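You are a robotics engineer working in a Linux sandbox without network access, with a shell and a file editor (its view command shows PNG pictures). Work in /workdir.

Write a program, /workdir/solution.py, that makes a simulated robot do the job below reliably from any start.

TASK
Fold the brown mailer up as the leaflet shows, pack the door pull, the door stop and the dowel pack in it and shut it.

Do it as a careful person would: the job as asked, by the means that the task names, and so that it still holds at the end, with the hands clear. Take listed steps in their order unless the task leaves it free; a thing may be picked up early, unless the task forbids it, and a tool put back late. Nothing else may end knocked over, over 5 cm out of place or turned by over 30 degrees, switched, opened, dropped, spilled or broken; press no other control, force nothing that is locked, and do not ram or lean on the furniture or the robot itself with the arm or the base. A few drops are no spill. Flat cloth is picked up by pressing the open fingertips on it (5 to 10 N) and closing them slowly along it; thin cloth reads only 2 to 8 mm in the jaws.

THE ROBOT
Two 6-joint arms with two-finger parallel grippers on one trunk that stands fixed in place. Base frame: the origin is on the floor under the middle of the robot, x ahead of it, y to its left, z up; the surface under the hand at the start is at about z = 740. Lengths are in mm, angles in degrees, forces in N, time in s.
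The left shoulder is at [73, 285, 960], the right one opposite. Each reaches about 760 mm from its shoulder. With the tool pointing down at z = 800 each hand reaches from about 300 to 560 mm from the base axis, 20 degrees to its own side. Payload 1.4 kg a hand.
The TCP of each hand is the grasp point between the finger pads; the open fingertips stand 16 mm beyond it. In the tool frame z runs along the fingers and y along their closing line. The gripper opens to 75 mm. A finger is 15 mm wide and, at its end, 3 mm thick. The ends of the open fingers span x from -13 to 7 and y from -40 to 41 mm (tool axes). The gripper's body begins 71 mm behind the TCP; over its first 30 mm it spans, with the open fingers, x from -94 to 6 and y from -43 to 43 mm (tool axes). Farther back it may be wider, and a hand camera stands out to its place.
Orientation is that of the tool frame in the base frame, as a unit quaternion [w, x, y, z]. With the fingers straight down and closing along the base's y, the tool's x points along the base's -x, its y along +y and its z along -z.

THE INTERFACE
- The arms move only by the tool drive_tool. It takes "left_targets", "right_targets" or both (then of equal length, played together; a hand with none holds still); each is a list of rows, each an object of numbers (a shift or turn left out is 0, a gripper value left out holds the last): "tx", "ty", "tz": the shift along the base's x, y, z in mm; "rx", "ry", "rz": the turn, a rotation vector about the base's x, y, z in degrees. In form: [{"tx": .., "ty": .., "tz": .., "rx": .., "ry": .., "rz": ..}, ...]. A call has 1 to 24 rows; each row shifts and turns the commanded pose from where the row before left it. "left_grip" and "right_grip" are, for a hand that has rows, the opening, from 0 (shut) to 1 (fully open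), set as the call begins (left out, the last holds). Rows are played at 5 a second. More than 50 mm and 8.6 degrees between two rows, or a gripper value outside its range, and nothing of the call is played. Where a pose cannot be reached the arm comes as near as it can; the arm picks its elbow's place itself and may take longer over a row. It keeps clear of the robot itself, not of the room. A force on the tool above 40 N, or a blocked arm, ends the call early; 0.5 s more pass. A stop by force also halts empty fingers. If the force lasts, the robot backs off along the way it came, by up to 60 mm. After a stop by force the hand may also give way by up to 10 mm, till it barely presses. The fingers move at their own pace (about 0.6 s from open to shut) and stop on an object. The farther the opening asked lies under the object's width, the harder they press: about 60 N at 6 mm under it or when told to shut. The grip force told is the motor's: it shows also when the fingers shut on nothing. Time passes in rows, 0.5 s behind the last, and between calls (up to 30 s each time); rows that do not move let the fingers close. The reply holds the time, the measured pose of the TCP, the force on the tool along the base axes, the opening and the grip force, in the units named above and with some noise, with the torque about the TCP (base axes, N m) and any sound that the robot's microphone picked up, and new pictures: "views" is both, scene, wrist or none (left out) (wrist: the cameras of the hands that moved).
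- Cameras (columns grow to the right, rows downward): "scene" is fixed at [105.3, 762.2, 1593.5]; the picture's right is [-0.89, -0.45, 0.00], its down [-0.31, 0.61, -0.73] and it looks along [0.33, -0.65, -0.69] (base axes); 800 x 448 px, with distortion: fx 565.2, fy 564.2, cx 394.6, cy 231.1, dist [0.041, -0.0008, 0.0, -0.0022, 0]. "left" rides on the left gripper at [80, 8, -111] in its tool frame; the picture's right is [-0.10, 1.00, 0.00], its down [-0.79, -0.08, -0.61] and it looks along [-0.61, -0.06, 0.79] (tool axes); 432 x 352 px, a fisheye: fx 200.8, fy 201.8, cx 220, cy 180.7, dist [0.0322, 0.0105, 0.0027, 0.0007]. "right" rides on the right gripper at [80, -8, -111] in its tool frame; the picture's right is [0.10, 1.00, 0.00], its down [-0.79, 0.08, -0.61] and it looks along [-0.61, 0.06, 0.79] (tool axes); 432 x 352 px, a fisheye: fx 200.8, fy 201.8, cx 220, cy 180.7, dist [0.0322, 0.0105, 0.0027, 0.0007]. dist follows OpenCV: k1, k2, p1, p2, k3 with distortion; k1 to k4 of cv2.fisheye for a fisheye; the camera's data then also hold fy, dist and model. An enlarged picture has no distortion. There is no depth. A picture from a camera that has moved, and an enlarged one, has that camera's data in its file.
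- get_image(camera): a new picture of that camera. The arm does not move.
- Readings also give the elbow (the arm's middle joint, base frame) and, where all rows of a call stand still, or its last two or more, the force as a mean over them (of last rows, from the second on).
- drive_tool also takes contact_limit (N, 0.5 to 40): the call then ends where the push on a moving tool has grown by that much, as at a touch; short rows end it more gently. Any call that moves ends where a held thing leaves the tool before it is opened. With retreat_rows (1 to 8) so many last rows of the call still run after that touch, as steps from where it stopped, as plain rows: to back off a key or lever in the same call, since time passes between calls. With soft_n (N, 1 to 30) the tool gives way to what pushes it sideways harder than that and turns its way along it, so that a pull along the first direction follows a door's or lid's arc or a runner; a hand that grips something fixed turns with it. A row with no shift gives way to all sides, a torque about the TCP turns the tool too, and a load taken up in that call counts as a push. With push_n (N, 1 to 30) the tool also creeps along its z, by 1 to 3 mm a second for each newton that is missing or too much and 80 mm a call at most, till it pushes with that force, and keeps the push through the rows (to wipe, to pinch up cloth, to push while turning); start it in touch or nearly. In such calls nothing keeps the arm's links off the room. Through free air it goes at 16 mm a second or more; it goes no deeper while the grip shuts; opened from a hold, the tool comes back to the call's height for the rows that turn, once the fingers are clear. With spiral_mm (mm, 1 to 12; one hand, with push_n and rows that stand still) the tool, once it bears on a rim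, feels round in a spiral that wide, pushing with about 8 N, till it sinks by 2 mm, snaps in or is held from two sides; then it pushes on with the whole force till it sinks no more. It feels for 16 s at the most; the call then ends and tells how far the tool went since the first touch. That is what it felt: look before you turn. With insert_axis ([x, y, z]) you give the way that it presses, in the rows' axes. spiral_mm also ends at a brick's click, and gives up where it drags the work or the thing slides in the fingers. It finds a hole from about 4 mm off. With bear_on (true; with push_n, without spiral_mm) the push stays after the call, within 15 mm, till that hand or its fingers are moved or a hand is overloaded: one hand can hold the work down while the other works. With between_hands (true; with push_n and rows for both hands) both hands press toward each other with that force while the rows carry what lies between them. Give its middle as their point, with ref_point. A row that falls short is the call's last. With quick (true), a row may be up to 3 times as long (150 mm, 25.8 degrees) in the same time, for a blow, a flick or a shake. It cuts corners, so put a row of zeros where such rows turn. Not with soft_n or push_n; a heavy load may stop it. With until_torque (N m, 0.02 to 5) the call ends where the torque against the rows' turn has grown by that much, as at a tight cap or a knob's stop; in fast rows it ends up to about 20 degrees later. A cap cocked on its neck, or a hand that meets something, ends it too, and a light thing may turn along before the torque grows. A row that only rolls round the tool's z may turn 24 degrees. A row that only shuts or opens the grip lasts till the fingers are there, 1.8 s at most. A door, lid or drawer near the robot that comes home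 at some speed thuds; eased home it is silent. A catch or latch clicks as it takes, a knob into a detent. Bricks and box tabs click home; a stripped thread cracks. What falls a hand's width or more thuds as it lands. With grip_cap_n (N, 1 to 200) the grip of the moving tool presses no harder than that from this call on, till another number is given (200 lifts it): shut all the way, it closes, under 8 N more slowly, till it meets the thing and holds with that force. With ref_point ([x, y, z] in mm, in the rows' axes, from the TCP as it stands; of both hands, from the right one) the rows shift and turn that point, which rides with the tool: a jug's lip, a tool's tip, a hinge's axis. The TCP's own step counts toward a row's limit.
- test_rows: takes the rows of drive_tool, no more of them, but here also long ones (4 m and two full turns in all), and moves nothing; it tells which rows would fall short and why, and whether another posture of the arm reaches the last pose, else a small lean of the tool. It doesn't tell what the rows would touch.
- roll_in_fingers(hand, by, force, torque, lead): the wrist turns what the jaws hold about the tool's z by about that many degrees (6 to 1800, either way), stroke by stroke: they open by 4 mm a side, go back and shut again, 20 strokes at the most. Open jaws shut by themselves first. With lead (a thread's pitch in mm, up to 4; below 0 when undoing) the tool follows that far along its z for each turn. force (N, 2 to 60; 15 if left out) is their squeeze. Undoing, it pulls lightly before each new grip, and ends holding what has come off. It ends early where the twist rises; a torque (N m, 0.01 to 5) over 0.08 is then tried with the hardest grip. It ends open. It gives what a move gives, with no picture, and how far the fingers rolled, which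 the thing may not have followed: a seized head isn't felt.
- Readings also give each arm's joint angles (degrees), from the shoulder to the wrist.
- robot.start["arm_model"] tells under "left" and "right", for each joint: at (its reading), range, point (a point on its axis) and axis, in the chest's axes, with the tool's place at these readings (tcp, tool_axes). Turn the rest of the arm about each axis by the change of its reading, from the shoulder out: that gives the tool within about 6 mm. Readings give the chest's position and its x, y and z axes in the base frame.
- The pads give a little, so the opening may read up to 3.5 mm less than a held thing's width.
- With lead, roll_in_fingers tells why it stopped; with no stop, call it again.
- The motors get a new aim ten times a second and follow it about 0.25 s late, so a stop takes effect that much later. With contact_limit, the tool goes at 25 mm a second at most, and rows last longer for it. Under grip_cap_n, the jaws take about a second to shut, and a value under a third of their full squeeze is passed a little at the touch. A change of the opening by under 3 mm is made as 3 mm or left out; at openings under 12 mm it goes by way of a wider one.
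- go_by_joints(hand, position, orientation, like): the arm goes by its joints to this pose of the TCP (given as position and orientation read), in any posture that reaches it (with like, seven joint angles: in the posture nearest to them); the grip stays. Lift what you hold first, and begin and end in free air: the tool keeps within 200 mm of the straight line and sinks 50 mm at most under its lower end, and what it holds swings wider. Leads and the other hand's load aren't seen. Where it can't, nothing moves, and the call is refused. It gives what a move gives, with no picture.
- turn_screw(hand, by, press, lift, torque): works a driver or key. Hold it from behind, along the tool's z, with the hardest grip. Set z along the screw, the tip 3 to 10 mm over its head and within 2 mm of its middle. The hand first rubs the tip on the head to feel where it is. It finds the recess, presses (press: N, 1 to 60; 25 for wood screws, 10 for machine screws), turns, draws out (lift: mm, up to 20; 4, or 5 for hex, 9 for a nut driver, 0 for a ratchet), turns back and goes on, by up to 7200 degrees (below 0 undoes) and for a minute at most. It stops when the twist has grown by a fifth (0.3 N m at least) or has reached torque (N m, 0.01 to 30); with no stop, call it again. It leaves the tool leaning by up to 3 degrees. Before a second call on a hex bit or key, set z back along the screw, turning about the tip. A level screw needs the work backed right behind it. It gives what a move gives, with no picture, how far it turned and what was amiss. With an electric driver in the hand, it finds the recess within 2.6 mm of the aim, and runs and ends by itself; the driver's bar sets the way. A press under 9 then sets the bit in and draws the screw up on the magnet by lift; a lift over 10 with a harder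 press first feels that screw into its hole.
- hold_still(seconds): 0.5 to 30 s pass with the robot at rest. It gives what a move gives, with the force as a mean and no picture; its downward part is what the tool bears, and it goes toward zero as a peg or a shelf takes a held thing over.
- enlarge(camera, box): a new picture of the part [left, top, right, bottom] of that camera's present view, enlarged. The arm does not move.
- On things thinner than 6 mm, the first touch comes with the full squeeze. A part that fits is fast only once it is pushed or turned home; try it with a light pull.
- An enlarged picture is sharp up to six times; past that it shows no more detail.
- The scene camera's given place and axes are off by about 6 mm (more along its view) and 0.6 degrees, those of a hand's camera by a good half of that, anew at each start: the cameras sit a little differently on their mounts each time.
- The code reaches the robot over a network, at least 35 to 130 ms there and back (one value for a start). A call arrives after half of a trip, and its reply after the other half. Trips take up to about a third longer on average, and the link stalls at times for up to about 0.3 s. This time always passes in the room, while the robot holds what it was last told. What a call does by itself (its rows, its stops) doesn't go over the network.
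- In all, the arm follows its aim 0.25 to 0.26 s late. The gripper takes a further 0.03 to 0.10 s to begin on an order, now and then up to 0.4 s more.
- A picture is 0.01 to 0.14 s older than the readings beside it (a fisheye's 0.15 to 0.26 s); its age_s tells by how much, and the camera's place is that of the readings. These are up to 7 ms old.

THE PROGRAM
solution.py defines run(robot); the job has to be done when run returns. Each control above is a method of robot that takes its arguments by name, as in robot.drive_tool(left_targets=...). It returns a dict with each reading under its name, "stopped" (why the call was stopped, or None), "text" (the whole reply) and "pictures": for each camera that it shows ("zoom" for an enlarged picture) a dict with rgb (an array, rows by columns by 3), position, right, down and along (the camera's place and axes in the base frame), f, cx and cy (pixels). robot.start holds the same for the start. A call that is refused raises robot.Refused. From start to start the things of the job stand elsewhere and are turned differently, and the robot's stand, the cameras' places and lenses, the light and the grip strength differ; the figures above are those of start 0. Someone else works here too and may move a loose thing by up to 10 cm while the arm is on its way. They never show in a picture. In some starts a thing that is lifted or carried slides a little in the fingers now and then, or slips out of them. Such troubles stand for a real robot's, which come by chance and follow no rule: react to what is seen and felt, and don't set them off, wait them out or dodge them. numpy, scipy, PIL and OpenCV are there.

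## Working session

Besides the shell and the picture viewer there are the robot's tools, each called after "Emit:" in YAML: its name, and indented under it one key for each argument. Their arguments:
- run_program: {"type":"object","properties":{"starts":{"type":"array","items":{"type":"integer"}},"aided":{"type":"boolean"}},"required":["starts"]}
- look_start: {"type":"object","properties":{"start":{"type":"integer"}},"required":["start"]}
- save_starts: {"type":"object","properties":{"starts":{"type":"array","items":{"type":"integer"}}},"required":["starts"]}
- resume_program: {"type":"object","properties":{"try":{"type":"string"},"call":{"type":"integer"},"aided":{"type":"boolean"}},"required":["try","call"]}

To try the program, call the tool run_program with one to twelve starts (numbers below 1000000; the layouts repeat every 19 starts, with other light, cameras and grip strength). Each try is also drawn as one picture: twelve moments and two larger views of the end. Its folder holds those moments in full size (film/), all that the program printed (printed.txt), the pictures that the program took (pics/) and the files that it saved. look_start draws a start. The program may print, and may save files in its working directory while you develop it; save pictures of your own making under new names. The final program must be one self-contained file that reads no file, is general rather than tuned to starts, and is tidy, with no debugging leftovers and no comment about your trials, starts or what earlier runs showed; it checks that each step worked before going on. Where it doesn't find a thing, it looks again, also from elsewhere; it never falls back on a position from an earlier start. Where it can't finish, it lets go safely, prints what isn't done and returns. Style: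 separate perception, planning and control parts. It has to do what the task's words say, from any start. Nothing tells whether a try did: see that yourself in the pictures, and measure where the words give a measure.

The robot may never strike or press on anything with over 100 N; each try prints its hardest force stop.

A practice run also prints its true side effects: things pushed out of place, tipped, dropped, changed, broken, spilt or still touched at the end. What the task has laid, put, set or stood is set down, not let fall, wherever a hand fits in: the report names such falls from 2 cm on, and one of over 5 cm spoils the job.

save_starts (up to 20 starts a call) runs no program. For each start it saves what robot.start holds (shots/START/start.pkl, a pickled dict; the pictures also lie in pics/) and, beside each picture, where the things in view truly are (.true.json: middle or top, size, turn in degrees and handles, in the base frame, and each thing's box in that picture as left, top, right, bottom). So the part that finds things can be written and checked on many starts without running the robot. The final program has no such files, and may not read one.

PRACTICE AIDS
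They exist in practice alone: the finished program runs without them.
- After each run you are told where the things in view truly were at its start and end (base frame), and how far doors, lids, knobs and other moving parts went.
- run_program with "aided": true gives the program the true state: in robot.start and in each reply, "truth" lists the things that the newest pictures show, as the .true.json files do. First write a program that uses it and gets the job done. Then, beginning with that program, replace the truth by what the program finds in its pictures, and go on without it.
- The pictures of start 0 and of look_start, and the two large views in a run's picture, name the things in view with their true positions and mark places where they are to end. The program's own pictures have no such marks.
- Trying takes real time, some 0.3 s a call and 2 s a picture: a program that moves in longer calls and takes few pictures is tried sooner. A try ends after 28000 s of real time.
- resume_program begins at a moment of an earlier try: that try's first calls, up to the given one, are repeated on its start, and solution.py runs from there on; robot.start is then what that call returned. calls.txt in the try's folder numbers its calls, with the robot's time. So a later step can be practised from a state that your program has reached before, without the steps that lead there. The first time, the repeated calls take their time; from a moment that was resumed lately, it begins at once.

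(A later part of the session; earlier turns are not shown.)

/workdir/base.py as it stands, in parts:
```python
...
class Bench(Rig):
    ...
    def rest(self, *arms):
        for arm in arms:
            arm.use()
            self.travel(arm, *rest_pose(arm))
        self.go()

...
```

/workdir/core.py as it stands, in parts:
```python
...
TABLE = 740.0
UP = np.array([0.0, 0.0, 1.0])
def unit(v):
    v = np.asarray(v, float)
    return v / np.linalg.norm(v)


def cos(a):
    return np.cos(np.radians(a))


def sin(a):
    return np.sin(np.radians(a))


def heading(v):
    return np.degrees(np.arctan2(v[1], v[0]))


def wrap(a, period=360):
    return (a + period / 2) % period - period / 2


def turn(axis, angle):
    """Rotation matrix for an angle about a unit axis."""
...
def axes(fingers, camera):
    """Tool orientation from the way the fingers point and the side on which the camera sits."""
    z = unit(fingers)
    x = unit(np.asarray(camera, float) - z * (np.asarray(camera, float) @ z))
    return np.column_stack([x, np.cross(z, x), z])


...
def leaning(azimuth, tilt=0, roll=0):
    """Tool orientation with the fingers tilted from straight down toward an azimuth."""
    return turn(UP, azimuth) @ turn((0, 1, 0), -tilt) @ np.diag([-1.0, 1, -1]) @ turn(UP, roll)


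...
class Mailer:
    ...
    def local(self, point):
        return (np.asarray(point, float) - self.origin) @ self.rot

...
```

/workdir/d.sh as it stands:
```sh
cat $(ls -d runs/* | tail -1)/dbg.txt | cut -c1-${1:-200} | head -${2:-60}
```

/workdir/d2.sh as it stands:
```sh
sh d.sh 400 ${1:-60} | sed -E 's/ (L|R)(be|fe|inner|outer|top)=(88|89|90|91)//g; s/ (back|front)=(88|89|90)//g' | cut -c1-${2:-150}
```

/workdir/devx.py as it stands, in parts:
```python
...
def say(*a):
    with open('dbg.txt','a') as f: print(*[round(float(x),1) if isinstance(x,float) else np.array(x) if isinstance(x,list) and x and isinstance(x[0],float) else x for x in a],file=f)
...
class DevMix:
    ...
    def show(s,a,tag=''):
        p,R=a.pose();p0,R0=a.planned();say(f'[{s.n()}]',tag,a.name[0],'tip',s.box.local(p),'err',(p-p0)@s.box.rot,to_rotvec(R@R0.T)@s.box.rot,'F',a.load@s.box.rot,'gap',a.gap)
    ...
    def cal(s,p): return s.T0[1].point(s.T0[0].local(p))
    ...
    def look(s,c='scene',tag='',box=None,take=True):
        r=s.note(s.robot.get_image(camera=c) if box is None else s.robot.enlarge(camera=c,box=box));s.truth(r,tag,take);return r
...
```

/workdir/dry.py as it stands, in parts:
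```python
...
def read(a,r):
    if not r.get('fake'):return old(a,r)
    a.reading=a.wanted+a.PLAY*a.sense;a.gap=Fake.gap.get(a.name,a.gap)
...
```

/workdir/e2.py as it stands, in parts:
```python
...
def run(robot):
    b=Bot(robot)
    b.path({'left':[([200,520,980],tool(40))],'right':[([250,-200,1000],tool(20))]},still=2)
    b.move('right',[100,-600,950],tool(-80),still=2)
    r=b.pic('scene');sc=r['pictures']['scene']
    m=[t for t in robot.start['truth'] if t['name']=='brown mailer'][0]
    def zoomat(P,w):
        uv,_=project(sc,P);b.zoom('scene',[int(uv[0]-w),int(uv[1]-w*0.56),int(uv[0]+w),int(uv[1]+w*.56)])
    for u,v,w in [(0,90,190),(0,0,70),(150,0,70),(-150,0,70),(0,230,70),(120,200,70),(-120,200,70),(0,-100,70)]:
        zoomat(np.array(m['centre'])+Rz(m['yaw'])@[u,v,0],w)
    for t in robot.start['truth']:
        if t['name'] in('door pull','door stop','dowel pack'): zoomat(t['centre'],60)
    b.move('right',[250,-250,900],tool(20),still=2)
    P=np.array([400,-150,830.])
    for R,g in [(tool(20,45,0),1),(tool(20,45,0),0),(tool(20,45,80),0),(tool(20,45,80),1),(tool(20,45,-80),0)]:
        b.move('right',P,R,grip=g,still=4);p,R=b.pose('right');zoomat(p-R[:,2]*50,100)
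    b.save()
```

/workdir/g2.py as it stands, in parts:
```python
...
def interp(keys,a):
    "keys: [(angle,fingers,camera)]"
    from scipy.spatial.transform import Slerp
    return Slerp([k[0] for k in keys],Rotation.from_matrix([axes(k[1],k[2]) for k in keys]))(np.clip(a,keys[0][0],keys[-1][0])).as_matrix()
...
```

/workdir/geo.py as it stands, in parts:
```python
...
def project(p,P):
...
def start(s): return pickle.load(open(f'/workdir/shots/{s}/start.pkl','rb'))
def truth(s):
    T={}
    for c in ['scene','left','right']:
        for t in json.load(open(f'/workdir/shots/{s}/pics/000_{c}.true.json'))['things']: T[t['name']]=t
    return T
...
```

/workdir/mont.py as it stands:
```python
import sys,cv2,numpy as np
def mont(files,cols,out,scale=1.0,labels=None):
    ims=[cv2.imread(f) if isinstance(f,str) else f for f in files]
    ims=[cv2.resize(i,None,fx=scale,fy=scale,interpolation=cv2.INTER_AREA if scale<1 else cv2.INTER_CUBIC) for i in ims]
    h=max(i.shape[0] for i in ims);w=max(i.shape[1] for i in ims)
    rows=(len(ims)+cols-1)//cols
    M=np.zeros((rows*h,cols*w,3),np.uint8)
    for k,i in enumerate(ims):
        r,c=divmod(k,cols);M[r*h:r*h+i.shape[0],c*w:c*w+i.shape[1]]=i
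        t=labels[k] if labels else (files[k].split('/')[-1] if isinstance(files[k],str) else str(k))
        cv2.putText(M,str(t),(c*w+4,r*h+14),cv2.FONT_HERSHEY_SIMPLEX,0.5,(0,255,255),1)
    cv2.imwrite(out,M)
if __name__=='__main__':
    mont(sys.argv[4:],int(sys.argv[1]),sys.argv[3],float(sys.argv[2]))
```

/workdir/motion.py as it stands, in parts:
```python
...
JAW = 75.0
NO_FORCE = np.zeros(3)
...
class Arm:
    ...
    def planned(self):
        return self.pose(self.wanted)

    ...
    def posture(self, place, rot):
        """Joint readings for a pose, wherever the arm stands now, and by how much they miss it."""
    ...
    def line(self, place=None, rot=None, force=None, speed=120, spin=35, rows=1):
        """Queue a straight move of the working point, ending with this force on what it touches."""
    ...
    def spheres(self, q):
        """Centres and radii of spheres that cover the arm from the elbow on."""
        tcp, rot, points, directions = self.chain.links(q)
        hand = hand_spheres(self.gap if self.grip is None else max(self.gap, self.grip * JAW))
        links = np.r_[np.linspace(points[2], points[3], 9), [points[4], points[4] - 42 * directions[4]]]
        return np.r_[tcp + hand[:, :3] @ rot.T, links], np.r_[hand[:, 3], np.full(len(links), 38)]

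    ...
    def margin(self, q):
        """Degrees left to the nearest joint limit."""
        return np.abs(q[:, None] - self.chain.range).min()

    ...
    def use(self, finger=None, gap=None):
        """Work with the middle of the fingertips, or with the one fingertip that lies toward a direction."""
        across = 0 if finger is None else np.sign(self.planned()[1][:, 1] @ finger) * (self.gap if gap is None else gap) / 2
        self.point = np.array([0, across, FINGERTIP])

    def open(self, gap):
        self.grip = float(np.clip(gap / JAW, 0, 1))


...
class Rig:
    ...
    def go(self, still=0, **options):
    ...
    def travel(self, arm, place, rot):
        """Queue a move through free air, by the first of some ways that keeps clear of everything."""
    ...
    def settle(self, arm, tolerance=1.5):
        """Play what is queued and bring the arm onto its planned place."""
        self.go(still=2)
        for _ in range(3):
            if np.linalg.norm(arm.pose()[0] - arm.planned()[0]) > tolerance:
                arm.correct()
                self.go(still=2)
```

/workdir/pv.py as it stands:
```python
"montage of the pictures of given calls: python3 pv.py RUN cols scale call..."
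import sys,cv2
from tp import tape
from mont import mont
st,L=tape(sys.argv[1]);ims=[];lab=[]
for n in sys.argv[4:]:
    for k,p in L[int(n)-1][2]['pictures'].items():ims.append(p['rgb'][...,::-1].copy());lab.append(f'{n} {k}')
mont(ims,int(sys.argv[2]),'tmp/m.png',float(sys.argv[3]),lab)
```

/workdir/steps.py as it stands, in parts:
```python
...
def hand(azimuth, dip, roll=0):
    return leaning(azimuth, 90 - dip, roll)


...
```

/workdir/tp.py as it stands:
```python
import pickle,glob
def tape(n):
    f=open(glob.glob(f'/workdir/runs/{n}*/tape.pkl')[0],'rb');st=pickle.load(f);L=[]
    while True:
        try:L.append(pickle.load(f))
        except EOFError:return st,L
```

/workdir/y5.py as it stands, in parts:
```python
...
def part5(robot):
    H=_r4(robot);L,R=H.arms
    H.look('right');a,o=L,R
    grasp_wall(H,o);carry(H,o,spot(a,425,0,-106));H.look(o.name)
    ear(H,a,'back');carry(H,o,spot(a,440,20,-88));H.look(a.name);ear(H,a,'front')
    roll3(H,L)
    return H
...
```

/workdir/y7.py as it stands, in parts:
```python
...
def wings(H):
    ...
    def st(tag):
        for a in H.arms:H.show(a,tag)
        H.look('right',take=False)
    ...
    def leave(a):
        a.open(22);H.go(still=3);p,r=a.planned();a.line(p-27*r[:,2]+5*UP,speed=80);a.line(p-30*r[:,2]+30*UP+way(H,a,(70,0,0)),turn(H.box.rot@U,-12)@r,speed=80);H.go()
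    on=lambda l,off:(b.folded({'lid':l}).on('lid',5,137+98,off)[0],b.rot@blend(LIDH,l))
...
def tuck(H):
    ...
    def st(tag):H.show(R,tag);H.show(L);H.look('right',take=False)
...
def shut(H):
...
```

```bash
cd /workdir; cat geo.py | head -60; cat sight.py
```

```text
import numpy as np, cv2, pickle, json
from scipy.spatial.transform import Rotation as Rot
def project(p,P):
    P=np.asarray(P,float)
    d=P-np.asarray(p['position'])
    x=d@np.asarray(p['right']);y=d@np.asarray(p['down']);z=d@np.asarray(p['along'])
    fy=p.get('fy',p['f'])
    if p.get('model')=='fisheye':
        r=np.hypot(x,y)+1e-9;th=np.arctan2(r,z);k=p['dist'];t2=th*th
        td=th*(1+t2*(k[0]+t2*(k[1]+t2*(k[2]+t2*k[3]))))
        u=p['cx']+p['f']*td*x/r;v=p['cy']+fy*td*y/r
        ok=th<1.4
    else:
        ok=z>1;z=np.maximum(z,1);a=x/z;b=y/z
        if p.get('model')=='radial':
            k1,k2,p1,p2,k3=p['dist'];r2=a*a+b*b;g=1+r2*(k1+r2*(k2+r2*k3));ok&=r2<1.5
            a,b=a*g+2*p1*a*b+p2*(r2+2*a*a),b*g+p1*(r2+2*b*b)+2*p2*a*b
        u=p['cx']+p['f']*a;v=p['cy']+fy*b
    return np.stack([u,v],-1),ok
def topview(p,z=740,x0=50,x1=1050,y0=-800,y1=800,res=2.0):
    xs=np.arange(x1,x0,-res);ys=np.arange(y1,y0,-res)
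    X,Y=np.meshgrid(xs,ys,indexing='ij')
    uv,ok=project(p,np.stack([X,Y,np.full_like(X,z)],-1))
    uv[~ok]=-10
    return cv2.remap(p['rgb'],uv[...,0].astype('f4'),uv[...,1].astype('f4'),cv2.INTER_LINEAR)
def start(s): return pickle.load(open(f'/workdir/shots/{s}/start.pkl','rb'))
def truth(s):
    T={}
    for c in ['scene','left','right']:
        for t in json.load(open(f'/workdir/shots/{s}/pics/000_{c}.true.json'))['things']: T[t['name']]=t
    return T
def loadpic(png):
    p=json.load(open(png[:-4]+'.json'));p['rgb']=cv2.imread(png)[...,::-1].copy();return p
from motion import *


class View:
    """A picture with the camera that took it."""

    def __init__(self, picture, place=None, rot=None, hidden=None):
        self.picture = picture
        self.rgb = picture['rgb']
        self.place = np.array(picture['position'], float) if place is None else place
        self.rot = np.column_stack([picture[k] for k in ('right', 'down', 'along')]) if rot is None else rot
        self.hidden = np.zeros(self.rgb.shape[:2], bool) if hidden is None else hidden

    def moved(self, change):
        """The same picture as seen by a camera shifted and turned a little."""
        return View(self.picture, self.place + change[:3], from_rotvec(change[3:]) @ self.rot, self.hidden)

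    def project(self, points):
        """Pixels of points in the room; those that the lens cannot see land far outside the picture."""
        lens = self.picture
        x, y, z = np.moveaxis((points - self.place) @ self.rot, -1, 0)
        if lens.get('model') == 'fisheye':
            r = np.hypot(x, y) + 1e-9
            angle = np.arctan2(r, z)
            gain = angle * np.polyval([*lens['dist'][::-1], 1], angle ** 2) / r
            a, b, seen = x * gain, y * gain, angle < 1.4
        else:
            a, b = x / np.maximum(z, 1), y / np.maximum(z, 1)
            r2 = a * a + b * b
            k1, k2, p1, p2, k3 = lens.get('dist', np.zeros(5))
            gain = np.polyval([k3, k2, k1, 1], r2)
            a, b = (a * gain + 2 * p1 * a * b + p2 * (r2 + 2 * a * a),
                    b * gain + 2 * p2 * a * b + p1 * (r2 + 2 * b * b))
            seen = (z > 1) & (r2 < 1.5)
        pixels = np.stack([lens['cx'] + lens['f'] * a, lens['cy'] + lens.get('fy', lens['f']) * b], -1)
        return np.where(seen[..., None], pixels, -1000.0)

    def shows(self, pixels):
        """Which pixels lie in the picture and are not covered."""
        return map_coordinates((~self.hidden).astype(np.uint8), [pixels[..., 1], pixels[..., 0]], order=0) > 0

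    def sample(self, image, pixels):
        return map_coordinates(image, [pixels[..., 1], pixels[..., 0]], order=1)

    def yellowness(self):
        """High on card and pale wood, low on the table, the floor and the robot, in light and in shade."""
        r, g, b = np.log(gaussian_filter(self.rgb.astype(np.float32), (0.8, 0.8, 0)) + 12).transpose(2, 0, 1)
        return g - b - 0.25 * (r - g)


def gripper_solids(gap):
    """Point sets in the tool frame whose hulls hold the fingers and the gripper's body."""
    profile = [(0, -6, 2.5), (20, -20, 6), (40, -38, 13), (55, -58, 18), (68, -90, 22), (74, -94, 24)]
    solids = [[(x, s * y, FINGERTIP - h) for h, back, thick in (lower, upper)
               for x in np.linspace(back, 6.5, 5) for y in (gap / 2, gap / 2 + thick)]
              for s in (1, -1) for lower, upper in zip(profile, profile[1:])]
    wide = max(48, gap / 2 + 24)
    for half, ends in ((wide, (-57, -74)), (45, (-60, -100))):
        solids.append([(x, y, z) for x in (-94, -40, 6.5) for y in np.linspace(-half, half, 7) for z in ends])
    solids.append([(-44 + 32 * cos(a), 32 * sin(a), z) for a in range(0, 360, 30) for z in (-100, -150, -200)])
    return [np.array(solid, float) for solid in solids]


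class HandCamera:
    """The camera on one hand, with what has been learnt about its mount."""

    def __init__(self, arm, start):
        self.arm = arm
        view = View(start['pictures'][arm.name])
        tcp, rot = arm.stated.pose(arm.reading)
        self.nominal = (view.place - tcp) @ rot, rot.T @ view.rot
        self.mount = np.zeros(6)

    def pose(self, tcp, rot, mount):
        return tcp + rot @ (self.nominal[0] + mount[:3]), rot @ from_rotvec(mount[3:]) @ self.nominal[1]

    def view(self, picture):
        """The picture with the camera's true place; the joint readings follow from the place that it states."""
        arm, stated = self.arm, View(picture)
        rot = stated.rot @ self.nominal[1].T
        arm.reading = arm.stated.solve(stated.place - rot @ self.nominal[0], rot, arm.reading, steps=6)[0]
        tcp, rot = arm.chain.pose(arm.q)
        view = View(picture, *self.pose(tcp, rot, self.mount))
        hidden = np.zeros(view.hidden.shape, np.uint8)
        for solid in gripper_solids(self.arm.gap):
            pixels = view.project(tcp + solid @ rot.T)
            cv2.fillConvexPoly(hidden, cv2.convexHull(pixels[pixels[:, 0] > -999].astype(np.int32)), 1)
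        rows, columns = np.indices(hidden.shape)
        hidden[np.hypot(columns - picture['cx'], rows - picture['cy']) > 1.12 * picture['f']] = 1
        view.hidden = cv2.dilate(hidden, np.ones((13, 13), np.uint8)) > 0
        return view


def table_grid(x_range, y_range, step, height=TABLE):
    x, y = np.meshgrid(np.arange(*x_range, step), np.arange(*y_range, step), indexing='ij')
    return np.stack([x, y, np.full(x.shape, height)], -1).astype(float)


def flat_outline():
    """Points round the rim of the flat blank, with their outward normals."""
    points, normals = [], []
    for panel in PANELS.values():
        for a, b in zip(panel['outline'], np.roll(panel['outline'], -1, 0)):
            count = round(np.linalg.norm(b - a) / 6)
            for f in (np.arange(count) + 0.5) / max(count, 1):
                point, normal = a + f * (b - a), unit([b[1] - a[1], a[0] - b[0]])
                beyond = point + np.outer([1, 5], normal)
                if not any(inside(other['outline'], beyond).any() for other in PANELS.values()):
                    points.append([*point, CARD])
                    normals.append([*normal, 0])
    return np.array(points), np.array(normals)


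FLAT_OUTLINE = flat_outline()


def search_blank(view, near=None):
    """Rough pose of the flat blank: the best match of its outline to the card colour on the table."""
    step, half = 8, 46
    grid = table_grid((200 - half * step, 620 + half * step), (-350 - half * step, 350 + half * step), step)
    pixels = view.project(grid)
    seen, colour = view.shows(pixels), view.sample(view.yellowness(), pixels)
    low, high = np.percentile(colour[seen], [40, 96])
    card = (np.clip(2 * (colour - (low + high) / 2) / (high - low + 1e-3), -0.7, 0.7) * seen).astype(np.float32)
    best = None
    for yaw in range(-180, 180, 5) if near is None else near.yaw + np.arange(-16, 17, 4):
        shape = np.zeros((2 * half + 1, 2 * half + 1), np.uint8)
        for panel in PANELS.values():
            corners = panel['outline'] @ turn(UP, yaw)[:2, :2].T / step + half
            cv2.fillPoly(shape, [np.round(corners[:, ::-1]).astype(np.int32)], 1)
        template = 1.5 * shape - 0.5 * cv2.dilate(shape, np.ones((9, 9), np.uint8))
        score = cv2.matchTemplate(card, template.astype(np.float32), cv2.TM_CCORR)
        if near is not None:
            score[np.linalg.norm(grid[half:-half, half:-half] - near.origin, axis=-1) > 130] = -1e9
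        i, j = np.unravel_index(score.argmax(), score.shape)
        if best is None or score[i, j] > best[0]:
            best = score[i, j], Mailer(*grid[i + half, j + half, :2], yaw)
    return best[1]


def register(view, blank, reaches=(22, 14, 8, 5, 3, 3)):
    """Correct a view's camera pose by the rim of the flat blank; also gives how many rim points fit."""
    image = gaussian_filter(view.rgb.astype(np.float32) @ np.float32([0.3, 0.9, -0.6]), 0.7)
    points, outward = blank.point(FLAT_OUTLINE[0]), FLAT_OUTLINE[1] @ blank.rot.T
    fitting = 0
    for reach in reaches:
        pixels = view.project(points)
        along = view.project(points + np.cross(UP, outward)) - pixels
        normal = along[:, ::-1] * [1, -1] / (np.linalg.norm(along, axis=1)[:, None] + 1e-9)
        normal *= np.sign(((view.project(points + outward) - pixels) * normal).sum(1))[:, None]
        offsets = np.arange(-reach - 1.5, reach + 1.6, 0.5)
        across = pixels[:, None] + offsets[:, None] * normal[:, None]
        profile, seen = view.sample(image, across), view.shows(across)
        found, strength = peaks((profile[:, :-2] - profile[:, 2:]) * seen[:, :-2] * seen[:, 2:])
        good = (strength > 4) & view.shows(pixels)
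        if good.sum() < 40:
            return view, 0
        target = pixels + (offsets[1] + 0.5 * found)[:, None] * normal
        for _ in range(4):
            def misfit(change):
                return ((view.moved(change).project(points[good]) - target[good]) * normal[good]).sum(1)
            change, residual = robust_step(misfit, np.array([20, 20, 20, 6, 6, 6.0]))
            view = view.moved(change)
        fitting = int((np.abs(residual) < 0.8).sum())
    return view, fitting


def sight_blank(view, blank):
    """The view with its camera placed where it must be if the flat blank lies at this pose."""
    rough = search_blank(view, blank)
    view = View(view.picture, blank.point(rough.local(view.place)), blank.rot @ rough.rot.T @ view.rot, view.hidden)
    return register(view, blank)


def peaks(curves):
    """Place, to a fraction of a step, and height of the top of each row."""
    rows, top = np.arange(len(curves)), curves[:, 1:-1].argmax(1) + 1
    a, b, c = curves[rows, top - 1], curves[rows, top], curves[rows, top + 1]
    return top + np.clip(0.5 * (a - c) / np.minimum(a - 2 * b + c, -1e-6), -1, 1), b


def robust_step(misfit, spread):
    """One Gauss-Newton step that gives little weight to outliers; spread is how far each unknown may go."""
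    residual = misfit(np.zeros(len(spread)))
    jac = np.stack([(misfit(0.01 * e) - residual) / 0.01 for e in np.eye(len(spread))], 1)
    scale = max(0.4, 1.5 * np.median(np.abs(residual)))
    weight = 1 / (1 + (residual / scale) ** 2) ** 2 / scale ** 2
    normal = jac.T @ (weight[:, None] * jac) + np.diag(1 / spread ** 2)
    return -np.linalg.solve(normal, jac.T @ (weight * residual)), residual


def calibrate(sightings, blank):
    """Fit the joint offsets and camera mounts to views registered on the blank; gives the blank's pose and the misfit.

    A sighting is (hand camera, joint readings, registered view)."""
    cameras = list(dict.fromkeys(camera for camera, _, _ in sightings))
    prior = np.r_[0.01, 0.01, 0.01, np.tile(np.r_[[0.25] * 6, [1.4] * 3, [0.25] * 3, [1.4] * 3], len(cameras))]

    def unpack(x):
        return Mailer(blank.x + x[0], blank.y + x[1], blank.yaw + x[2]), dict(zip(cameras, x[3:].reshape(-1, 15)))

    def misfit(x):
        moved, unknowns = unpack(x)
        chains = {camera: camera.arm.stated.corrected(unknowns[camera]) for camera in cameras}
        errors = []
        for camera, q, view in sightings:
            place, rot = camera.pose(*chains[camera].pose(q), unknowns[camera][9:])
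            errors += [moved.local(place) - blank.local(view.place),
                       4 * to_rotvec(moved.rot.T @ rot @ view.rot.T @ blank.rot)]
        return np.r_[np.concatenate(errors), prior * x]

    rough = least_squares(misfit, np.zeros(len(prior)), max_nfev=5)
    fit = least_squares(misfit, rough.x, loss='soft_l1', f_scale=2.5, max_nfev=8)
    moved, unknowns = unpack(fit.x)
    for camera in cameras:
        camera.arm.chain, camera.mount = camera.arm.stated.corrected(unknowns[camera]), unknowns[camera][9:]
    return moved, np.sqrt(np.mean(fit.fun[:6 * len(sightings)] ** 2))
```

```bash
cd /workdir; cat > tv2.py <<'E'
from geo import *
import sys
rows=[]
for name in('door pull','door stop','dowel pack'):
    tiles=[]
    for s in range(19):
        T=truth(s)
        if name not in T:continue
        t=T[name];st=start(s);best=None
        for c,p in st['pictures'].items():
            uv,ok=project(p,np.array(t['centre']))
            d=np.linalg.norm(np.array(t['centre'])-p['position'])/p['f']
            if ok and 20<uv[0]<p['rgb'].shape[1]-20 and 20<uv[1]<p['rgb'].shape[0]*(1 if c=='scene' else .55)-20 and(best is None or d<best[0]):best=d,p,c
        if best is None:continue
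        a=np.radians(t['yaw']);U,V=np.meshgrid(np.arange(-95,95,1.),np.arange(55,-55,-1.))
        P=np.stack([t['centre'][0]+U*np.cos(a)-V*np.sin(a),t['centre'][1]+U*np.sin(a)+V*np.cos(a),np.full_like(U,752)],-1)
        uv,ok=project(best[1],P);im=cv2.remap(best[1]['rgb'],uv[...,0].astype('f4'),uv[...,1].astype('f4'),cv2.INTER_CUBIC)[...,::-1].copy()
        cv2.putText(im,f'{s} {best[2]}',(2,10),0,.4,(0,255,255));tiles.append(im)
    tiles=(tiles+[tiles[0]*0]*21)[:21];rows+=[np.hstack(tiles[i:i+7]) for i in(0,7,14)]
cv2.imwrite('tmp/m.png',np.vstack(rows))
E
python3 tv2.py
```

```text
(no output)
```

View /workdir/tmp/m.png

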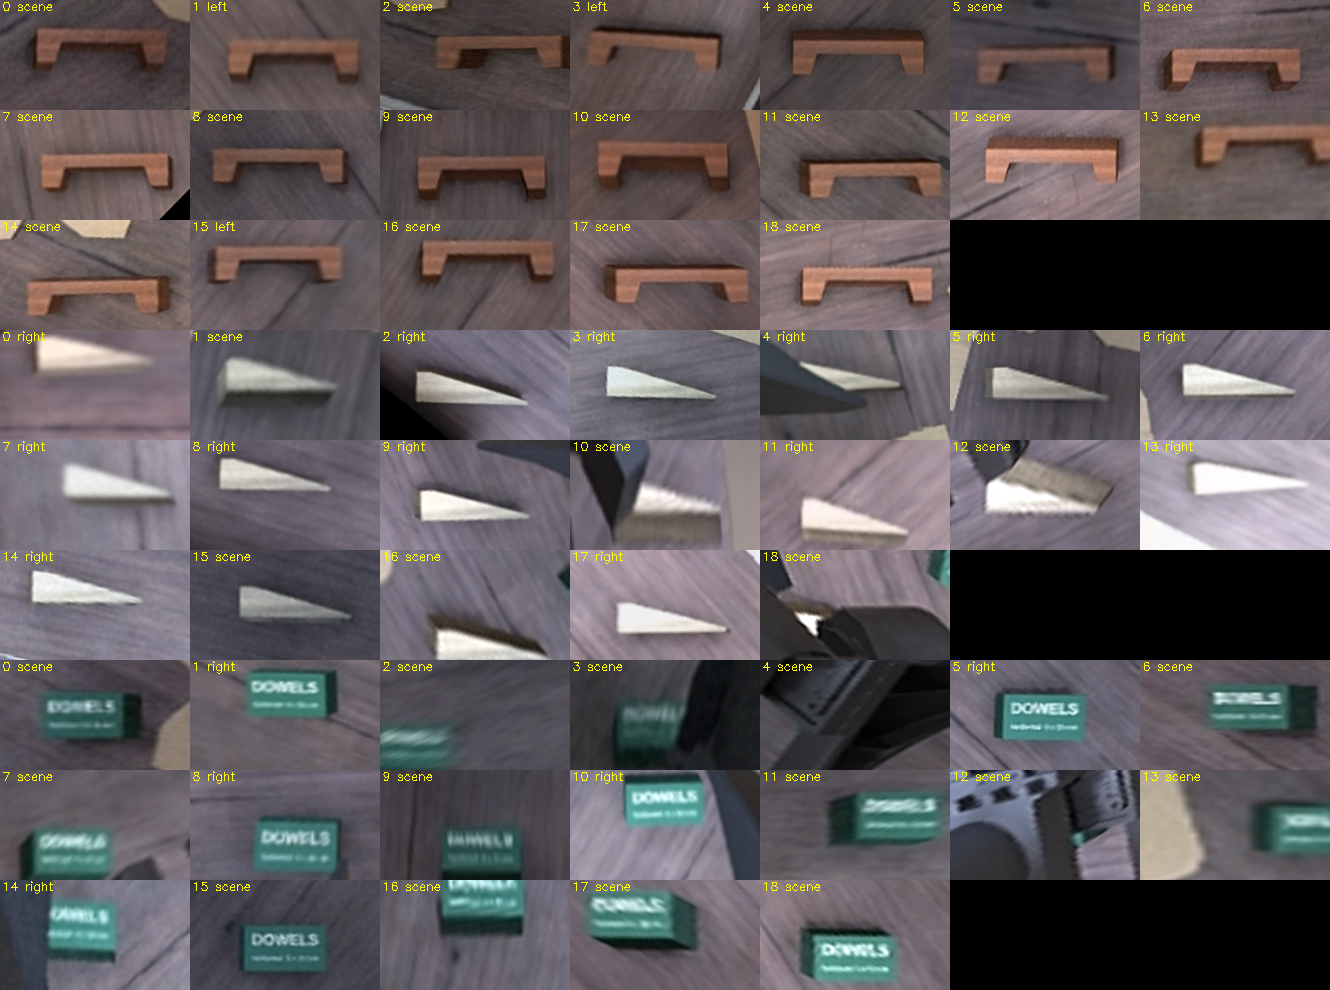

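```bash
cd /workdir
cat > g31.py <<'E'
from opt2 import *
R=ARM['right']
for dip in(90,80,70,60,50,45,40,35,30):
  out=[]
  for roll in(0,90):
    best=None
    for r in range(380,760,5):
        p=np.array([60+r,-300,756.]);q,e=R.posture(p,hand(0,dip,roll))
        if e<.5 and margin(R,q)>8:R.gap=0;P,s=R.spheres(q);far=np.linalg.norm(P-p,axis=1)>40;best=r,round((P[far,2]-s[far]).min()-740)
    out.append(best)
  print(dip,out)
from geo import truth
for s in range(19):
    T=truth(s);o=[]
    for n,y in(('door pull',300),('door stop',-300),('dowel pack',-300)):
        if n in T:c=T[n]['centre'];d=np.array(c[:2])-[60,y];o.append(f"({c[0]:.0f},{c[1]:.0f}) r{np.linalg.norm(d):.0f} th{abs(wrap(T[n]['yaw']-heading(d),180)):.0f}")
        else:o.append('-')
    print(s,' | '.join(o))
E
python3 g31.py
```

```text
90 [(485, 44), (530, 44)]
80 [(535, 49), (575, 43)]
70 [(580, 52), (620, 40)]
60 [(625, 52), (660, 37)]
50 [(665, 38), (695, 33)]
45 [(685, 24), (715, 31)]
40 [(700, 10), (725, 28)]
35 [(720, -4), (740, 25)]
30 [(735, -18), (750, 20)]
0 (461,186) r417 th75 | (433,-444) r400 th66 | (536,-273) r477 th69
1 (368,265) r310 th32 | (454,-393) r405 th26 | (397,-544) r416 th32
2 (468,334) r409 th79 | (218,-373) r174 th28 | (570,-373) r515 th87
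3 (272,197) r236 th50 | (296,-415) r263 th75 | (514,-435) r474 th47
4 (433,338) r375 th41 | (463,-490) r446 th14 | (606,-395) r554 th47
5 (560,146) r523 th65 | (473,-375) r420 th14 | (421,-574) r453 th11
6 (469,416) r425 th69 | (324,-284) r264 th38 | (658,-227) r602 th67
7 (326,421) r292 th35 | (426,-435) r390 th13 | (592,-265) r533 th67
8 (417,365) r363 th45 | (280,-244) r227 th87 | (407,-245) r351 th77
9 (512,413) r466 th12 | (385,-252) r329 th32 | (632,-178) r585 th7
10 (502,425) r459 th33 | (545,-324) r486 th30 | (394,-235) r340 th19
11 (545,238) r489 th46 | (419,-429) r381 th65 | (718,-415) r668 th80
12 (564,326) r505 th60 | (588,-351) r530 th67 | (460,-478) r438 th76
13 (493,400) r444 th74 | (296,-409) r260 th33 | (652,-384) r598 th52
14 (609,319) r549 th68 | (299,-277) r240 th81 | (483,-398) r434 th60
15 (373,333) r315 th31 | (469,-408) r423 th62 | (592,-385) r539 th45
16 (527,212) r475 th44 | (488,-489) r468 th5 | (620,-494) r593 th29
17 (460,273) r401 th42 | (317,-288) r257 th44 | (668,-311) r608 th41
18 (609,454) r570 th61 | (536,-220) r483 th33 | (681,-219) r626 th42
```

```bash
cd /workdir; cat > y8.py <<'E'
KINDS={
 'door pull':dict(outline=[(-65,17),(-65,-17),(-45,-17),(-39,5),(39,5),(45,-17),(65,-17),(65,17)],height=16,grip=(0,11),twist=0,width=12,squeeze=25),
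 'door stop':dict(outline=[(-55,15),(-55,-15),(55,-15),(55,-12)],height=17,grip=(-16,-4.8),twist=-7,width=21,squeeze=20),
 'dowel pack':dict(outline=[(-40,22.5),(-40,-22.5),(40,-22.5),(40,22.5)],height=16,grip=(0,0),twist=0,width=45,squeeze=7)}
class Thing:
    def __init__(s,name,x,y,yaw,floor=TABLE):
        s.name=name;s.__dict__.update(KINDS[name]);s.x,s.y,s.yaw,s.floor=x,y,yaw,floor;s.rot=turn(UP,yaw);s.origin=np.array([x,y,floor])
    def point(s,p):return s.origin+np.asarray(p,float)@s.rot.T
    def hold(s,end,tilt,lean=0,gap=None):
        along=end*turn(UP,s.yaw+s.twist)@U;gap=s.width if gap is None else gap
        rot=turn(along,lean)@axes(-UP*cos(tilt)-along*sin(tilt),along)
        return s.point([*s.grip,3.5+6.5*abs(sin(tilt))+(gap/2)*abs(sin(lean))])-along*(6*sin(tilt)-2),rot
def see(H,name,c='scene'):
    for t in H.look(c,take=False)['truth']:
        if t['name']==name:p=H.cal(t['centre']);say('   ',name,p,t['yaw'],'tilt',t['tilt'],'local',H.box.local(p));return Thing(name,p[0],p[1],t['yaw'])
def overlook(H,arm,T,d=190):
    best=None
    for tilt in(0,15,30,45):
        rot=leaning(heading(T.origin-arm.chain.points[0]),tilt);p=T.origin-rot@unit([-.35,0,1])*d*1.35-rot@(H.cameras[arm].nominal[0]-arm.point);q,e=arm.posture(p,rot)
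        if e<.5 and arm.margin(q)>8:break
    arm.open(JAW);H.travel(arm,p,rot);H.go(still=2);return see(H,T.name,arm.name)
def choose(arm,T):
    best=None
    for end in(1,-1):
        for tilt in(10,20,30):
            for lean in(0,-8,8):
                q,e=arm.posture(*T.hold(end,tilt,lean));s=min(arm.margin(q),25)-5*e-.1*abs(tilt-20)-abs(lean)
                if best is None or s>best[0]:best=s,end,tilt,lean
    say('grasp',best);return best
def draw(H,arm,T,r=470):
    d=(T.origin-arm.chain.points[0])*[1,1,0];rot=leaning(heading(d),40);p=T.point([*T.grip,T.height+4]);shift=unit(d)*(r-np.linalg.norm(d))
    arm.open(15);H.travel(arm,p+40*UP,rot);arm.line(p+8*UP,speed=60);arm.line(p,speed=20);arm.line(force=-4*UP,rows=2);H.go(still=1);H.show(arm,'press');see(H,T.name,arm.name)
    arm.line(p+shift,force=-4*UP+2.2*unit(shift),speed=60);H.go(still=1);H.show(arm,'drawn');see(H,T.name,arm.name);arm.line(force=NO_FORCE,rows=2);arm.line(p+shift+60*UP);H.go()
    return Thing(T.name,*(T.origin+shift)[:2],T.yaw)
def pick(H,arm,T):
    _,end,tilt,lean=choose(arm,T);gap=min(JAW,T.width+30);p,r=T.hold(end,tilt,lean,gap)
    arm.open(gap);H.travel(arm,p+45*UP,r);arm.line(p+18*UP,speed=60);H.settle(arm);arm.line(p,speed=30);H.go(still=1);H.show(arm,'down')
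    arm.open(0);H.go(still=8,grip_cap_n=T.squeeze);H.show(arm,'shut');arm.line(p+60*UP,speed=80);H.go();H.show(arm,'up');see(H,T.name,arm.name)
    return end,tilt
def put(H,arm,name,end,tilt,v,z):
    b=H.box;K=KINDS[name];yaw=b.yaw+(0 if end*arm.side<0 else 180)-K['twist']
    T=Thing(name,*b.point((0,v,0))[:2],yaw,TABLE+z)
    if z>10:T=Thing(name,*(2*T.origin-T.point([*T.grip,0]))[:2],yaw,TABLE+z)
    gv=b.local(T.point([*T.grip,0]))[1];lean=np.interp(gv,[-5,25,47],[0,12,19]);p,r=T.hold(end,tilt);r=turn(b.rot@U,lean)@r
    p=p+UP*sin(lean)*(gv-b.local(T.point(np.c_[T.outline,np.zeros(len(T.outline))]))[:,1].min())
    H.travel(arm,p+(100-z)*UP-b.rot@V*lean*.4,r);H.settle(arm);H.show(arm,'over');see(H,name,arm.name);arm.line(p+12*UP,speed=70);arm.line(p-UP,speed=20);arm.line(force=-2*UP,rows=2);H.go(still=1);H.show(arm,'set');see(H,name,arm.name)
    arm.line(force=NO_FORCE,rows=2);arm.open(T.width+10);H.go(still=4);arm.line(p+(110-z)*UP-b.rot@V*lean*.6,speed=90);H.go();see(H,name,arm.name)
def pack(H):
    L,R=H.arms;H.rest(L,R);TT={n:see(H,n) for n in KINDS};TT={n:T or Thing(n,*{'door stop':(296,-409,-58),'door pull':(493,400,-93),'dowel pack':(652,-384,-60)}[n]) for n,T in TT.items()} if 'DRY' not in globals() else {'door pull':Thing('door pull',493,400,-93),'door stop':Thing('door stop',296,-409,-58),'dowel pack':Thing('dowel pack',652,-384,-60)}
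    for a,n,v,z in((L,'door pull',36,3),(R,'dowel pack',-14,3),(R,'door stop',-14,19)):
        a.use();T=overlook(H,a,TT[n]) or TT[n];H.robot.enlarge(camera=a.name,box=[120,40,320,200])
        if n=='dowel pack':T=draw(H,a,T);T=overlook(H,a,T) or T
        put(H,a,n,*pick(H,a,T),v,z)
        if a is L:H.rest(L)
    H.rest(R)
def run(robot):
    H=part5(robot);pack(H);H.look('scene');wings(H);tuck(H);shut(H)
E
sed -i "s/for t in H.look(c,take=False)\['truth'\]/for t in H.look(c,take=False).get('truth',[])/" y8.py
sh b.sh y1.py y2.py y3.py y4.py y5.py y6.py y7.py y8.py 071_start13:267; python3 dry.py; grep grasp tmp/dbg.txt
```

```text
   TRAVEL right lack 11.0 ends 17.9 109.7
   TRAVEL right lack 0.0 ends 64.1 2.7
grasp (np.float64(24.96923599183545), 1, 20, 0)
grasp (np.float64(24.991256493661705), -1, 20, 0)
grasp (np.float64(17.038464098827255), -1, 10, 0)
```

```bash
cd /workdir; python3 - <<'E'
s=open('y7.py').read()
s=s.replace("a.open(22);H.go(still=3);p,r=a.planned()","a.open(22);H.go(still=3);H.look('right',take=False);p,r=a.planned()")
open('y7.py','w').write(s)
E
sh b.sh y1.py y2.py y3.py y4.py y5.py y6.py y7.py y8.py 071_start13:267; python3 dry.py
```

```text
   TRAVEL right lack 11.0 ends 17.9 109.7
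   TRAVEL right lack 0.0 ends 64.1 2.7
```

Emit:
resume_program:
  try: "071_start13"
  call: 267
  aided: true

```text
start 13: the program crashed; ended at 646 s after 14 calls; force stops 0; side effects: none; picture: runs/076_start13/film.png
truly, at the start (base frame, mm): brown mailer middle [391.0, -43.0, 741.0], turned -131.0 degrees; door pull middle [493.0, 400.0, 748.0], turned -93.0 degrees; brown mailer inside top [394.0, -46.0, 743.0], turned -131.0 degrees; door stop middle [296.0, -409.0, 748.0], turned -58.0 degrees; dowel pack middle [652.0, -384.0, 748.0], turned -60.0 degrees; brown mailer front wall middle [315.0, 23.0, 741.0], turned to 0.0 degrees (shut 90.0, open 0.0); brown mailer right front ear middle [228.0, -78.0, 741.0], turned to -0.0 degrees (shut 90.0, open 0.0); brown mailer right wall top middle [268.0, -182.0, 741.0], turned to 0.0 degrees (shut 90.0, open 0.0); brown mailer right outer wall middle [295.0, -152.0, 741.0], turned to 0.0 degrees (shut 90.0, open 0.0); brown mailer right inner wall middle [242.0, -211.0, 741.0], turned to 0.0 degrees (shut 90.0, open 0.0); brown mailer left front ear middle [405.0, 123.0, 741.0], turned to -0.0 degrees (shut 90.0, open 0.0); brown mailer right back ear middle [377.0, -209.0, 741.0], turned to 0.0 degrees (shut 90.0, open 0.0); brown mailer left outer wall middle [486.0, 66.0, 741.0], turned to 0.0 degrees (shut 90.0, open 0.0); brown mailer back wall middle [466.0, -109.0, 741.0], turned to -0.0 degrees (shut 90.0, open 0.0); brown mailer right lid wing middle [458.0, -268.0, 741.0], turned to 0.0 degrees (shut 90.0, open 0.0); brown mailer left wall top middle [513.0, 96.0, 741.0], turned to 0.0 degrees (shut 90.0, open 0.0)
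truly, at the end (base frame, mm): brown mailer middle [440.0, -22.0, 741.0], turned -93.0 degrees; door pull middle [532.0, 400.0, 757.0], turned -87.0 degrees; brown mailer inside top [444.0, -22.0, 743.0], turned -93.0 degrees; door stop middle [296.0, -409.0, 748.0], turned -58.0 degrees; dowel pack middle [652.0, -384.0, 748.0], turned -60.0 degrees; leaflet middle [759.0, 406.0, 873.0], turned -94.0 degrees; brown mailer left lid wing middle [512.0, 99.0, 877.0], turned to 0.0 degrees (shut 90.0, open 0.0); brown mailer left outer wall middle [446.0, 86.0, 778.0], turned to 89.6 degrees (shut 90.0, open 0.0); brown mailer left wall top middle [446.0, 83.0, 814.0], turned to 90.5 degrees (shut 90.0, open 0.0); brown mailer left inner wall middle [446.0, 79.0, 778.0], turned to 88.9 degrees (shut 90.0, open 0.0); brown mailer right lid wing middle [498.0, -150.0, 877.0], turned to 0.1 degrees (shut 90.0, open 0.0); brown mailer back wall middle [505.0, -26.0, 778.0], turned to 89.3 degrees (shut 90.0, open 0.0); brown mailer lid middle [505.0, -26.0, 877.0], turned to 0.5 degrees (shut 90.0, open 0.0); brown mailer right wall top middle [434.0, -127.0, 814.0], turned to 90.7 degrees (shut 90.0, open 0.0); brown mailer front wall middle [376.0, -19.0, 778.0], turned to 90.0 degrees (shut 90.0, open 0.0); brown mailer right outer wall middle [434.0, -130.0, 778.0], turned to 89.6 degrees (shut 90.0, open 0.0)
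truly, parts that move: brown mailer front wall turns from 90 (shut) to 0 (open) degrees: 0 at the start, 0 to 90 on the way, 90 at the end; brown mailer right front ear turns from 90 (shut) to 0 (open) degrees: -0 at the start, -0 to -0 on the way, -0 at the end; brown mailer right wall top turns from 90 (shut) to 0 (open) degrees: 0 at the start, 0 to 90.7 on the way, 90.7 at the end; brown mailer right outer wall turns from 90 (shut) to 0 (open) degrees: 0 at the start, 0 to 89.6 on the way, 89.6 at the end; brown mailer right inner wall turns from 90 (shut) to 0 (open) degrees: 0 at the start, 0 to 88.7 on the way, 88.7 at the end; brown mailer left front ear turns from 90 (shut) to 0 (open) degrees: -0 at the start, -0 to -0 on the way, -0 at the end; brown mailer right back ear turns from 90 (shut) to 0 (open) degrees: 0 at the start, 0 to 0 on the way, 0 at the end; brown mailer left outer wall turns from 90 (shut) to 0 (open) degrees: 0 at the start, 0 to 89.6 on the way, 89.6 at the end
Traceback (most recent call last):
  File "solution.py", line 1303, in run
    def run(robot): _run(Tape(robot))
                    ~~~~^^^^^^^^^^^^^
  File "solution.py", line 1278, in run
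    H=part5(robot);pack(H);H.look('scene');wings(H);tuck(H);shut(H)
                   ~~~~^^^
  File "solution.py", line 1274, in pack
    put(H,a,n,*pick(H,a,T),v,z)
               ~~~~^^^^^^^
  File "solution.py", line 1259, in pick
    arm.open(0);H.go(still=8,grip_cap_n=T.squeeze);H.show(arm,'shut');arm.line(p+60*UP,speed=80);H.go();H.show(arm,'up');see(H,T.name,arm.name)
                                                                                                 ~~~~^^
  File "solution.py", line 433, in go
    raise Setback('a move was cut short')
<run_path>.Setback: a move was cut short
```

```bash
cd /workdir; sh d2.sh 40 260; python3 - <<'E'
from tp import tape
st,L=tape('076')
for i in range(274,len(L)):
    n,k,r=L[i]
    if n=='drive_tool':print(i+1,len(k.get('left_targets',[])),r['t'],r['left_position'],r['left_wrist_force'],r['left_finger_gap'],r['left_gripper_force'],r['left_joint angles'])
print(L[-1][2]['text'][:600])
E
python3 pv.py 076 2 1.5 274 275
```

```text
--- live after call 267
[267]  TRUTH 439 -24 z741 yaw -93.5 tilt 0
[269]  TRUTH 439 -24 z741 yaw -93.5 tilt 0
    door pull [495.7 397.9 748. ] -93.0 tilt 0 local [-424.2   30.8    8. ]
[270]  TRUTH 439 -24 z741 yaw -93.5 tilt 0
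    door stop [ 291.5 -409.3  748. ] -58.0 tilt 0 local [ 394.  -123.5    8. ]
[271]  TRUTH 439 -24 z741 yaw -93.5 tilt 0
    dowel pack [ 647.7 -387.5  748. ] -60.0 tilt 0 local [350.4 230.7   8. ]
[273]  TRUTH 439 -24 z741 yaw -93.5 tilt 0
    door pull [495.7 397.9 748. ] -93.0 tilt 0 local [-424.2   30.8    8. ]
grasp (np.float64(24.969029647279772), 1, 20, 0)
[279] down l tip [-423.6   41.6    2.5] err [ 0.8 -0.2 -3.3] [-0.4 -0.1 -0.1] F [0.2 0.  1.3] gap 42.0
[280] shut l tip [-423.8   42.     1.9] err [ 0.6  0.2 -3.9] [-0.2 -0.1 -0.1] F [1.3 0.3 2.8] gap 13.4
   STOP stopped in row 4 (left hand): the held thing left the tool; the commanded pose is now the measured one ['stopped in row 4 (left hand): the held thing left the tool; the commanded pose is now the measured one']
275 20 634.8 [505.9, 389.7, 776.5] [0.1, 0.3, 1.0] 42.0 0.0 [-9.1, 49.6, 0.0, 80.0, 46.1, 110.3, 74.0]
276 3 636.0 [503.5, 391.4, 777.2] [2.2, 0.3, -0.9] 42.0 0.1 [-9.4, 49.4, 0.0, 80.1, 46.5, 110.1, 73.8]
277 3 637.2 [503.1, 391.2, 777.1] [3.5, 0.0, -1.7] 42.0 0.1 [-9.5, 49.4, 0.0, 80.2, 46.5, 109.8, 73.7]
278 3 638.4 [502.3, 391.3, 777.2] [2.0, 0.1, -0.7] 42.0 0.0 [-9.5, 49.4, 0.0, 80.2, 46.7, 109.8, 73.7]
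279 4 639.8 [504.5, 391.4, 757.5] [0.0, -0.2, 1.3] 42.0 0.1 [-9.5, 51.8, 0.0, 80.6, 43.7, 109.9, 73.7]
280 9 643.9 [504.9, 391.6, 756.9] [0.2, -1.3, 2.8] 13.4 25.0 [-9.5, 51.8, 0.0, 80.8, 43.3, 109.8, 73.7]
281 4 645.5 [504.8, 391.6, 817.9] [0.4, -0.2, -1.2] 0.0 43.5 [-9.5, 45.8, 0.0, 76.8, 53.2, 109.8, 73.7]
t: 645.5
left_position: [504.8, 391.6, 817.9]
left_orientation: [0.123, -0.658, 0.732, 0.126]
left_wrist_force: [0.4, -0.2, -1.2]
left_wrist_torque: [0.03, -0.03, 0.01]
left_finger_gap: 0.0
left_gripper_force: 43.5
left_joint angles: [-9.5, 45.8, 0.0, 76.8, 53.2, 109.8, 73.7]
left_elbow: [266.0, 334.9, 1143.9]
right_position: [251.2, -474.1, 986.6]
right_orientation: [0.005, 0.267, 0.964, -0.015]
right_wrist_force: [1.1, 0.4, -1.4]
right_wrist_torque: [-0.01, -0.02, 0.03]
right_finger_gap: 39.5
right_gripper_force: 0.0
right_joint angles: [-39.9, 5.4, 0.0, 97.3, 76.2, 91.3, -9.0]
right_elbow: 
```

View /workdir/runs/076_start13/film.png

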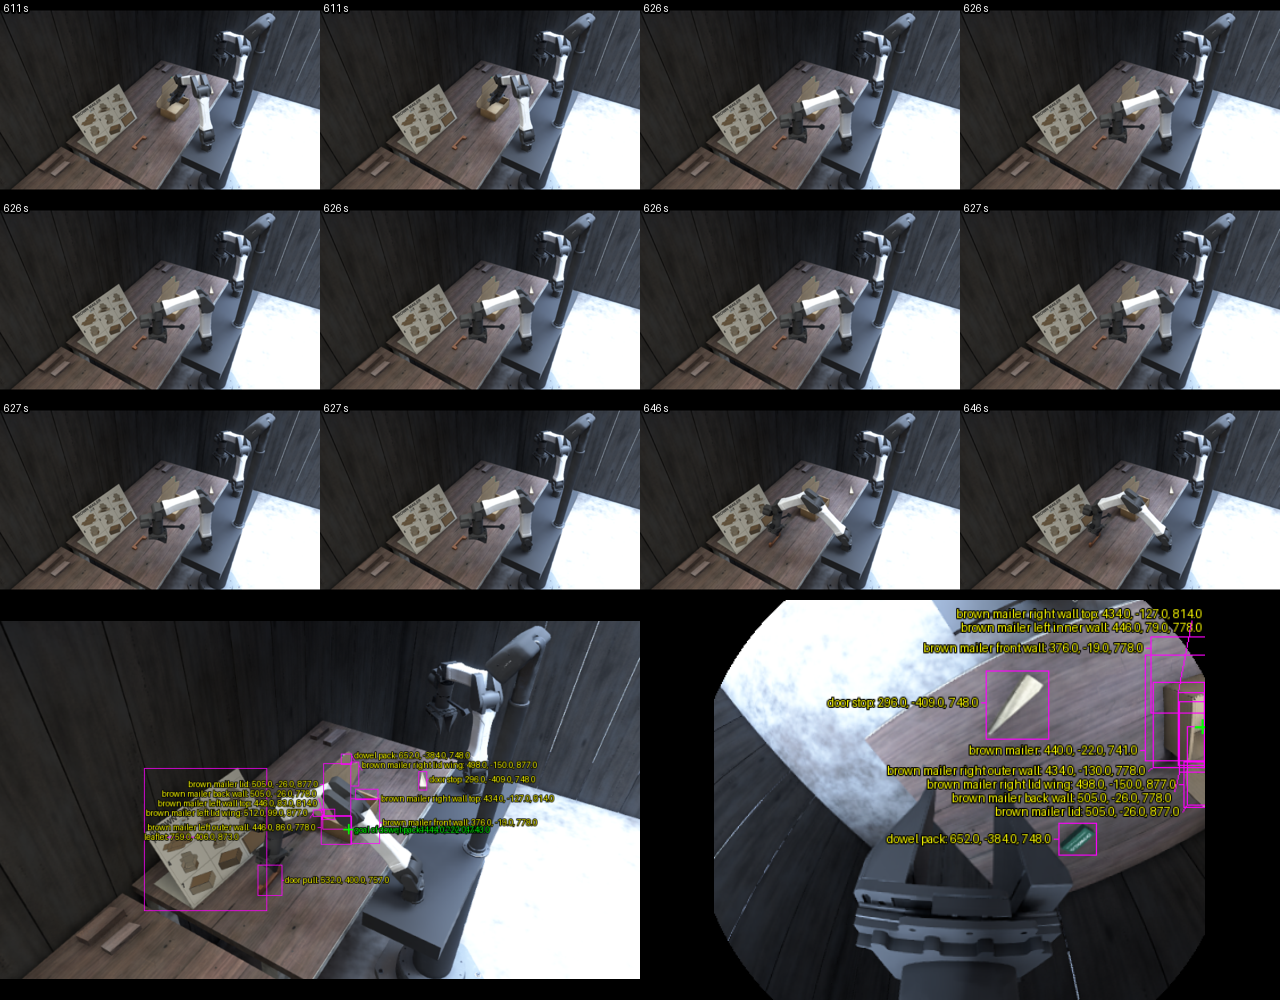

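```bash
cd /workdir; python3 - <<'E'
from tp import tape
import cv2,glob
from mont import mont
st,L=tape('076')
ims=[p['rgb'][...,::-1].copy() for n in(273,274) for p in L[n-1][2]['pictures'].values()]
print([i.shape for i in ims],glob.glob('runs/076_start13/*'),sorted(glob.glob('runs/076_start13/film/*'))[-3:])
e=cv2.imread(sorted(glob.glob('runs/076_start13/film/*'))[-1]);print(e.shape)
ims=[cv2.resize(ims[1],None,fx=700/ims[1].shape[1],fy=700/ims[1].shape[1]),cv2.resize(e[230:370,250:410],None,fx=4,fy=4,interpolation=cv2.INTER_CUBIC)]
mont(ims,2,'tmp/m.png',1,['a','b'])
print(L[-1][2]['text'][600:])
E
```

```text
[(352, 432, 3), (432, 432, 3)] ['runs/076_start13/dbg.txt', 'runs/076_start13/film', 'runs/076_start13/calls.txt', 'runs/076_start13/solution.py', 'runs/076_start13/tape.pkl', 'runs/076_start13/printed.txt', 'runs/076_start13/pics', 'runs/076_start13/film.png'] ['runs/076_start13/film/09_627s.png', 'runs/076_start13/film/10_646s.png', 'runs/076_start13/film/11_646s.png']
(400, 640, 3)
[94.1, -329.1, 1223.0]
left joints allow a turn about the tool's z of: [200.0, -40.0]
chest position: [-0.0, -0.2, 959.8]
chest axes: [[1.0, 0.0, 0.0], [0.0, 1.0, 0.0], [0.0, 0.0, 1.0]]
stopped in row 4 (left hand): the held thing left the tool; the commanded pose is now the measured one
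```

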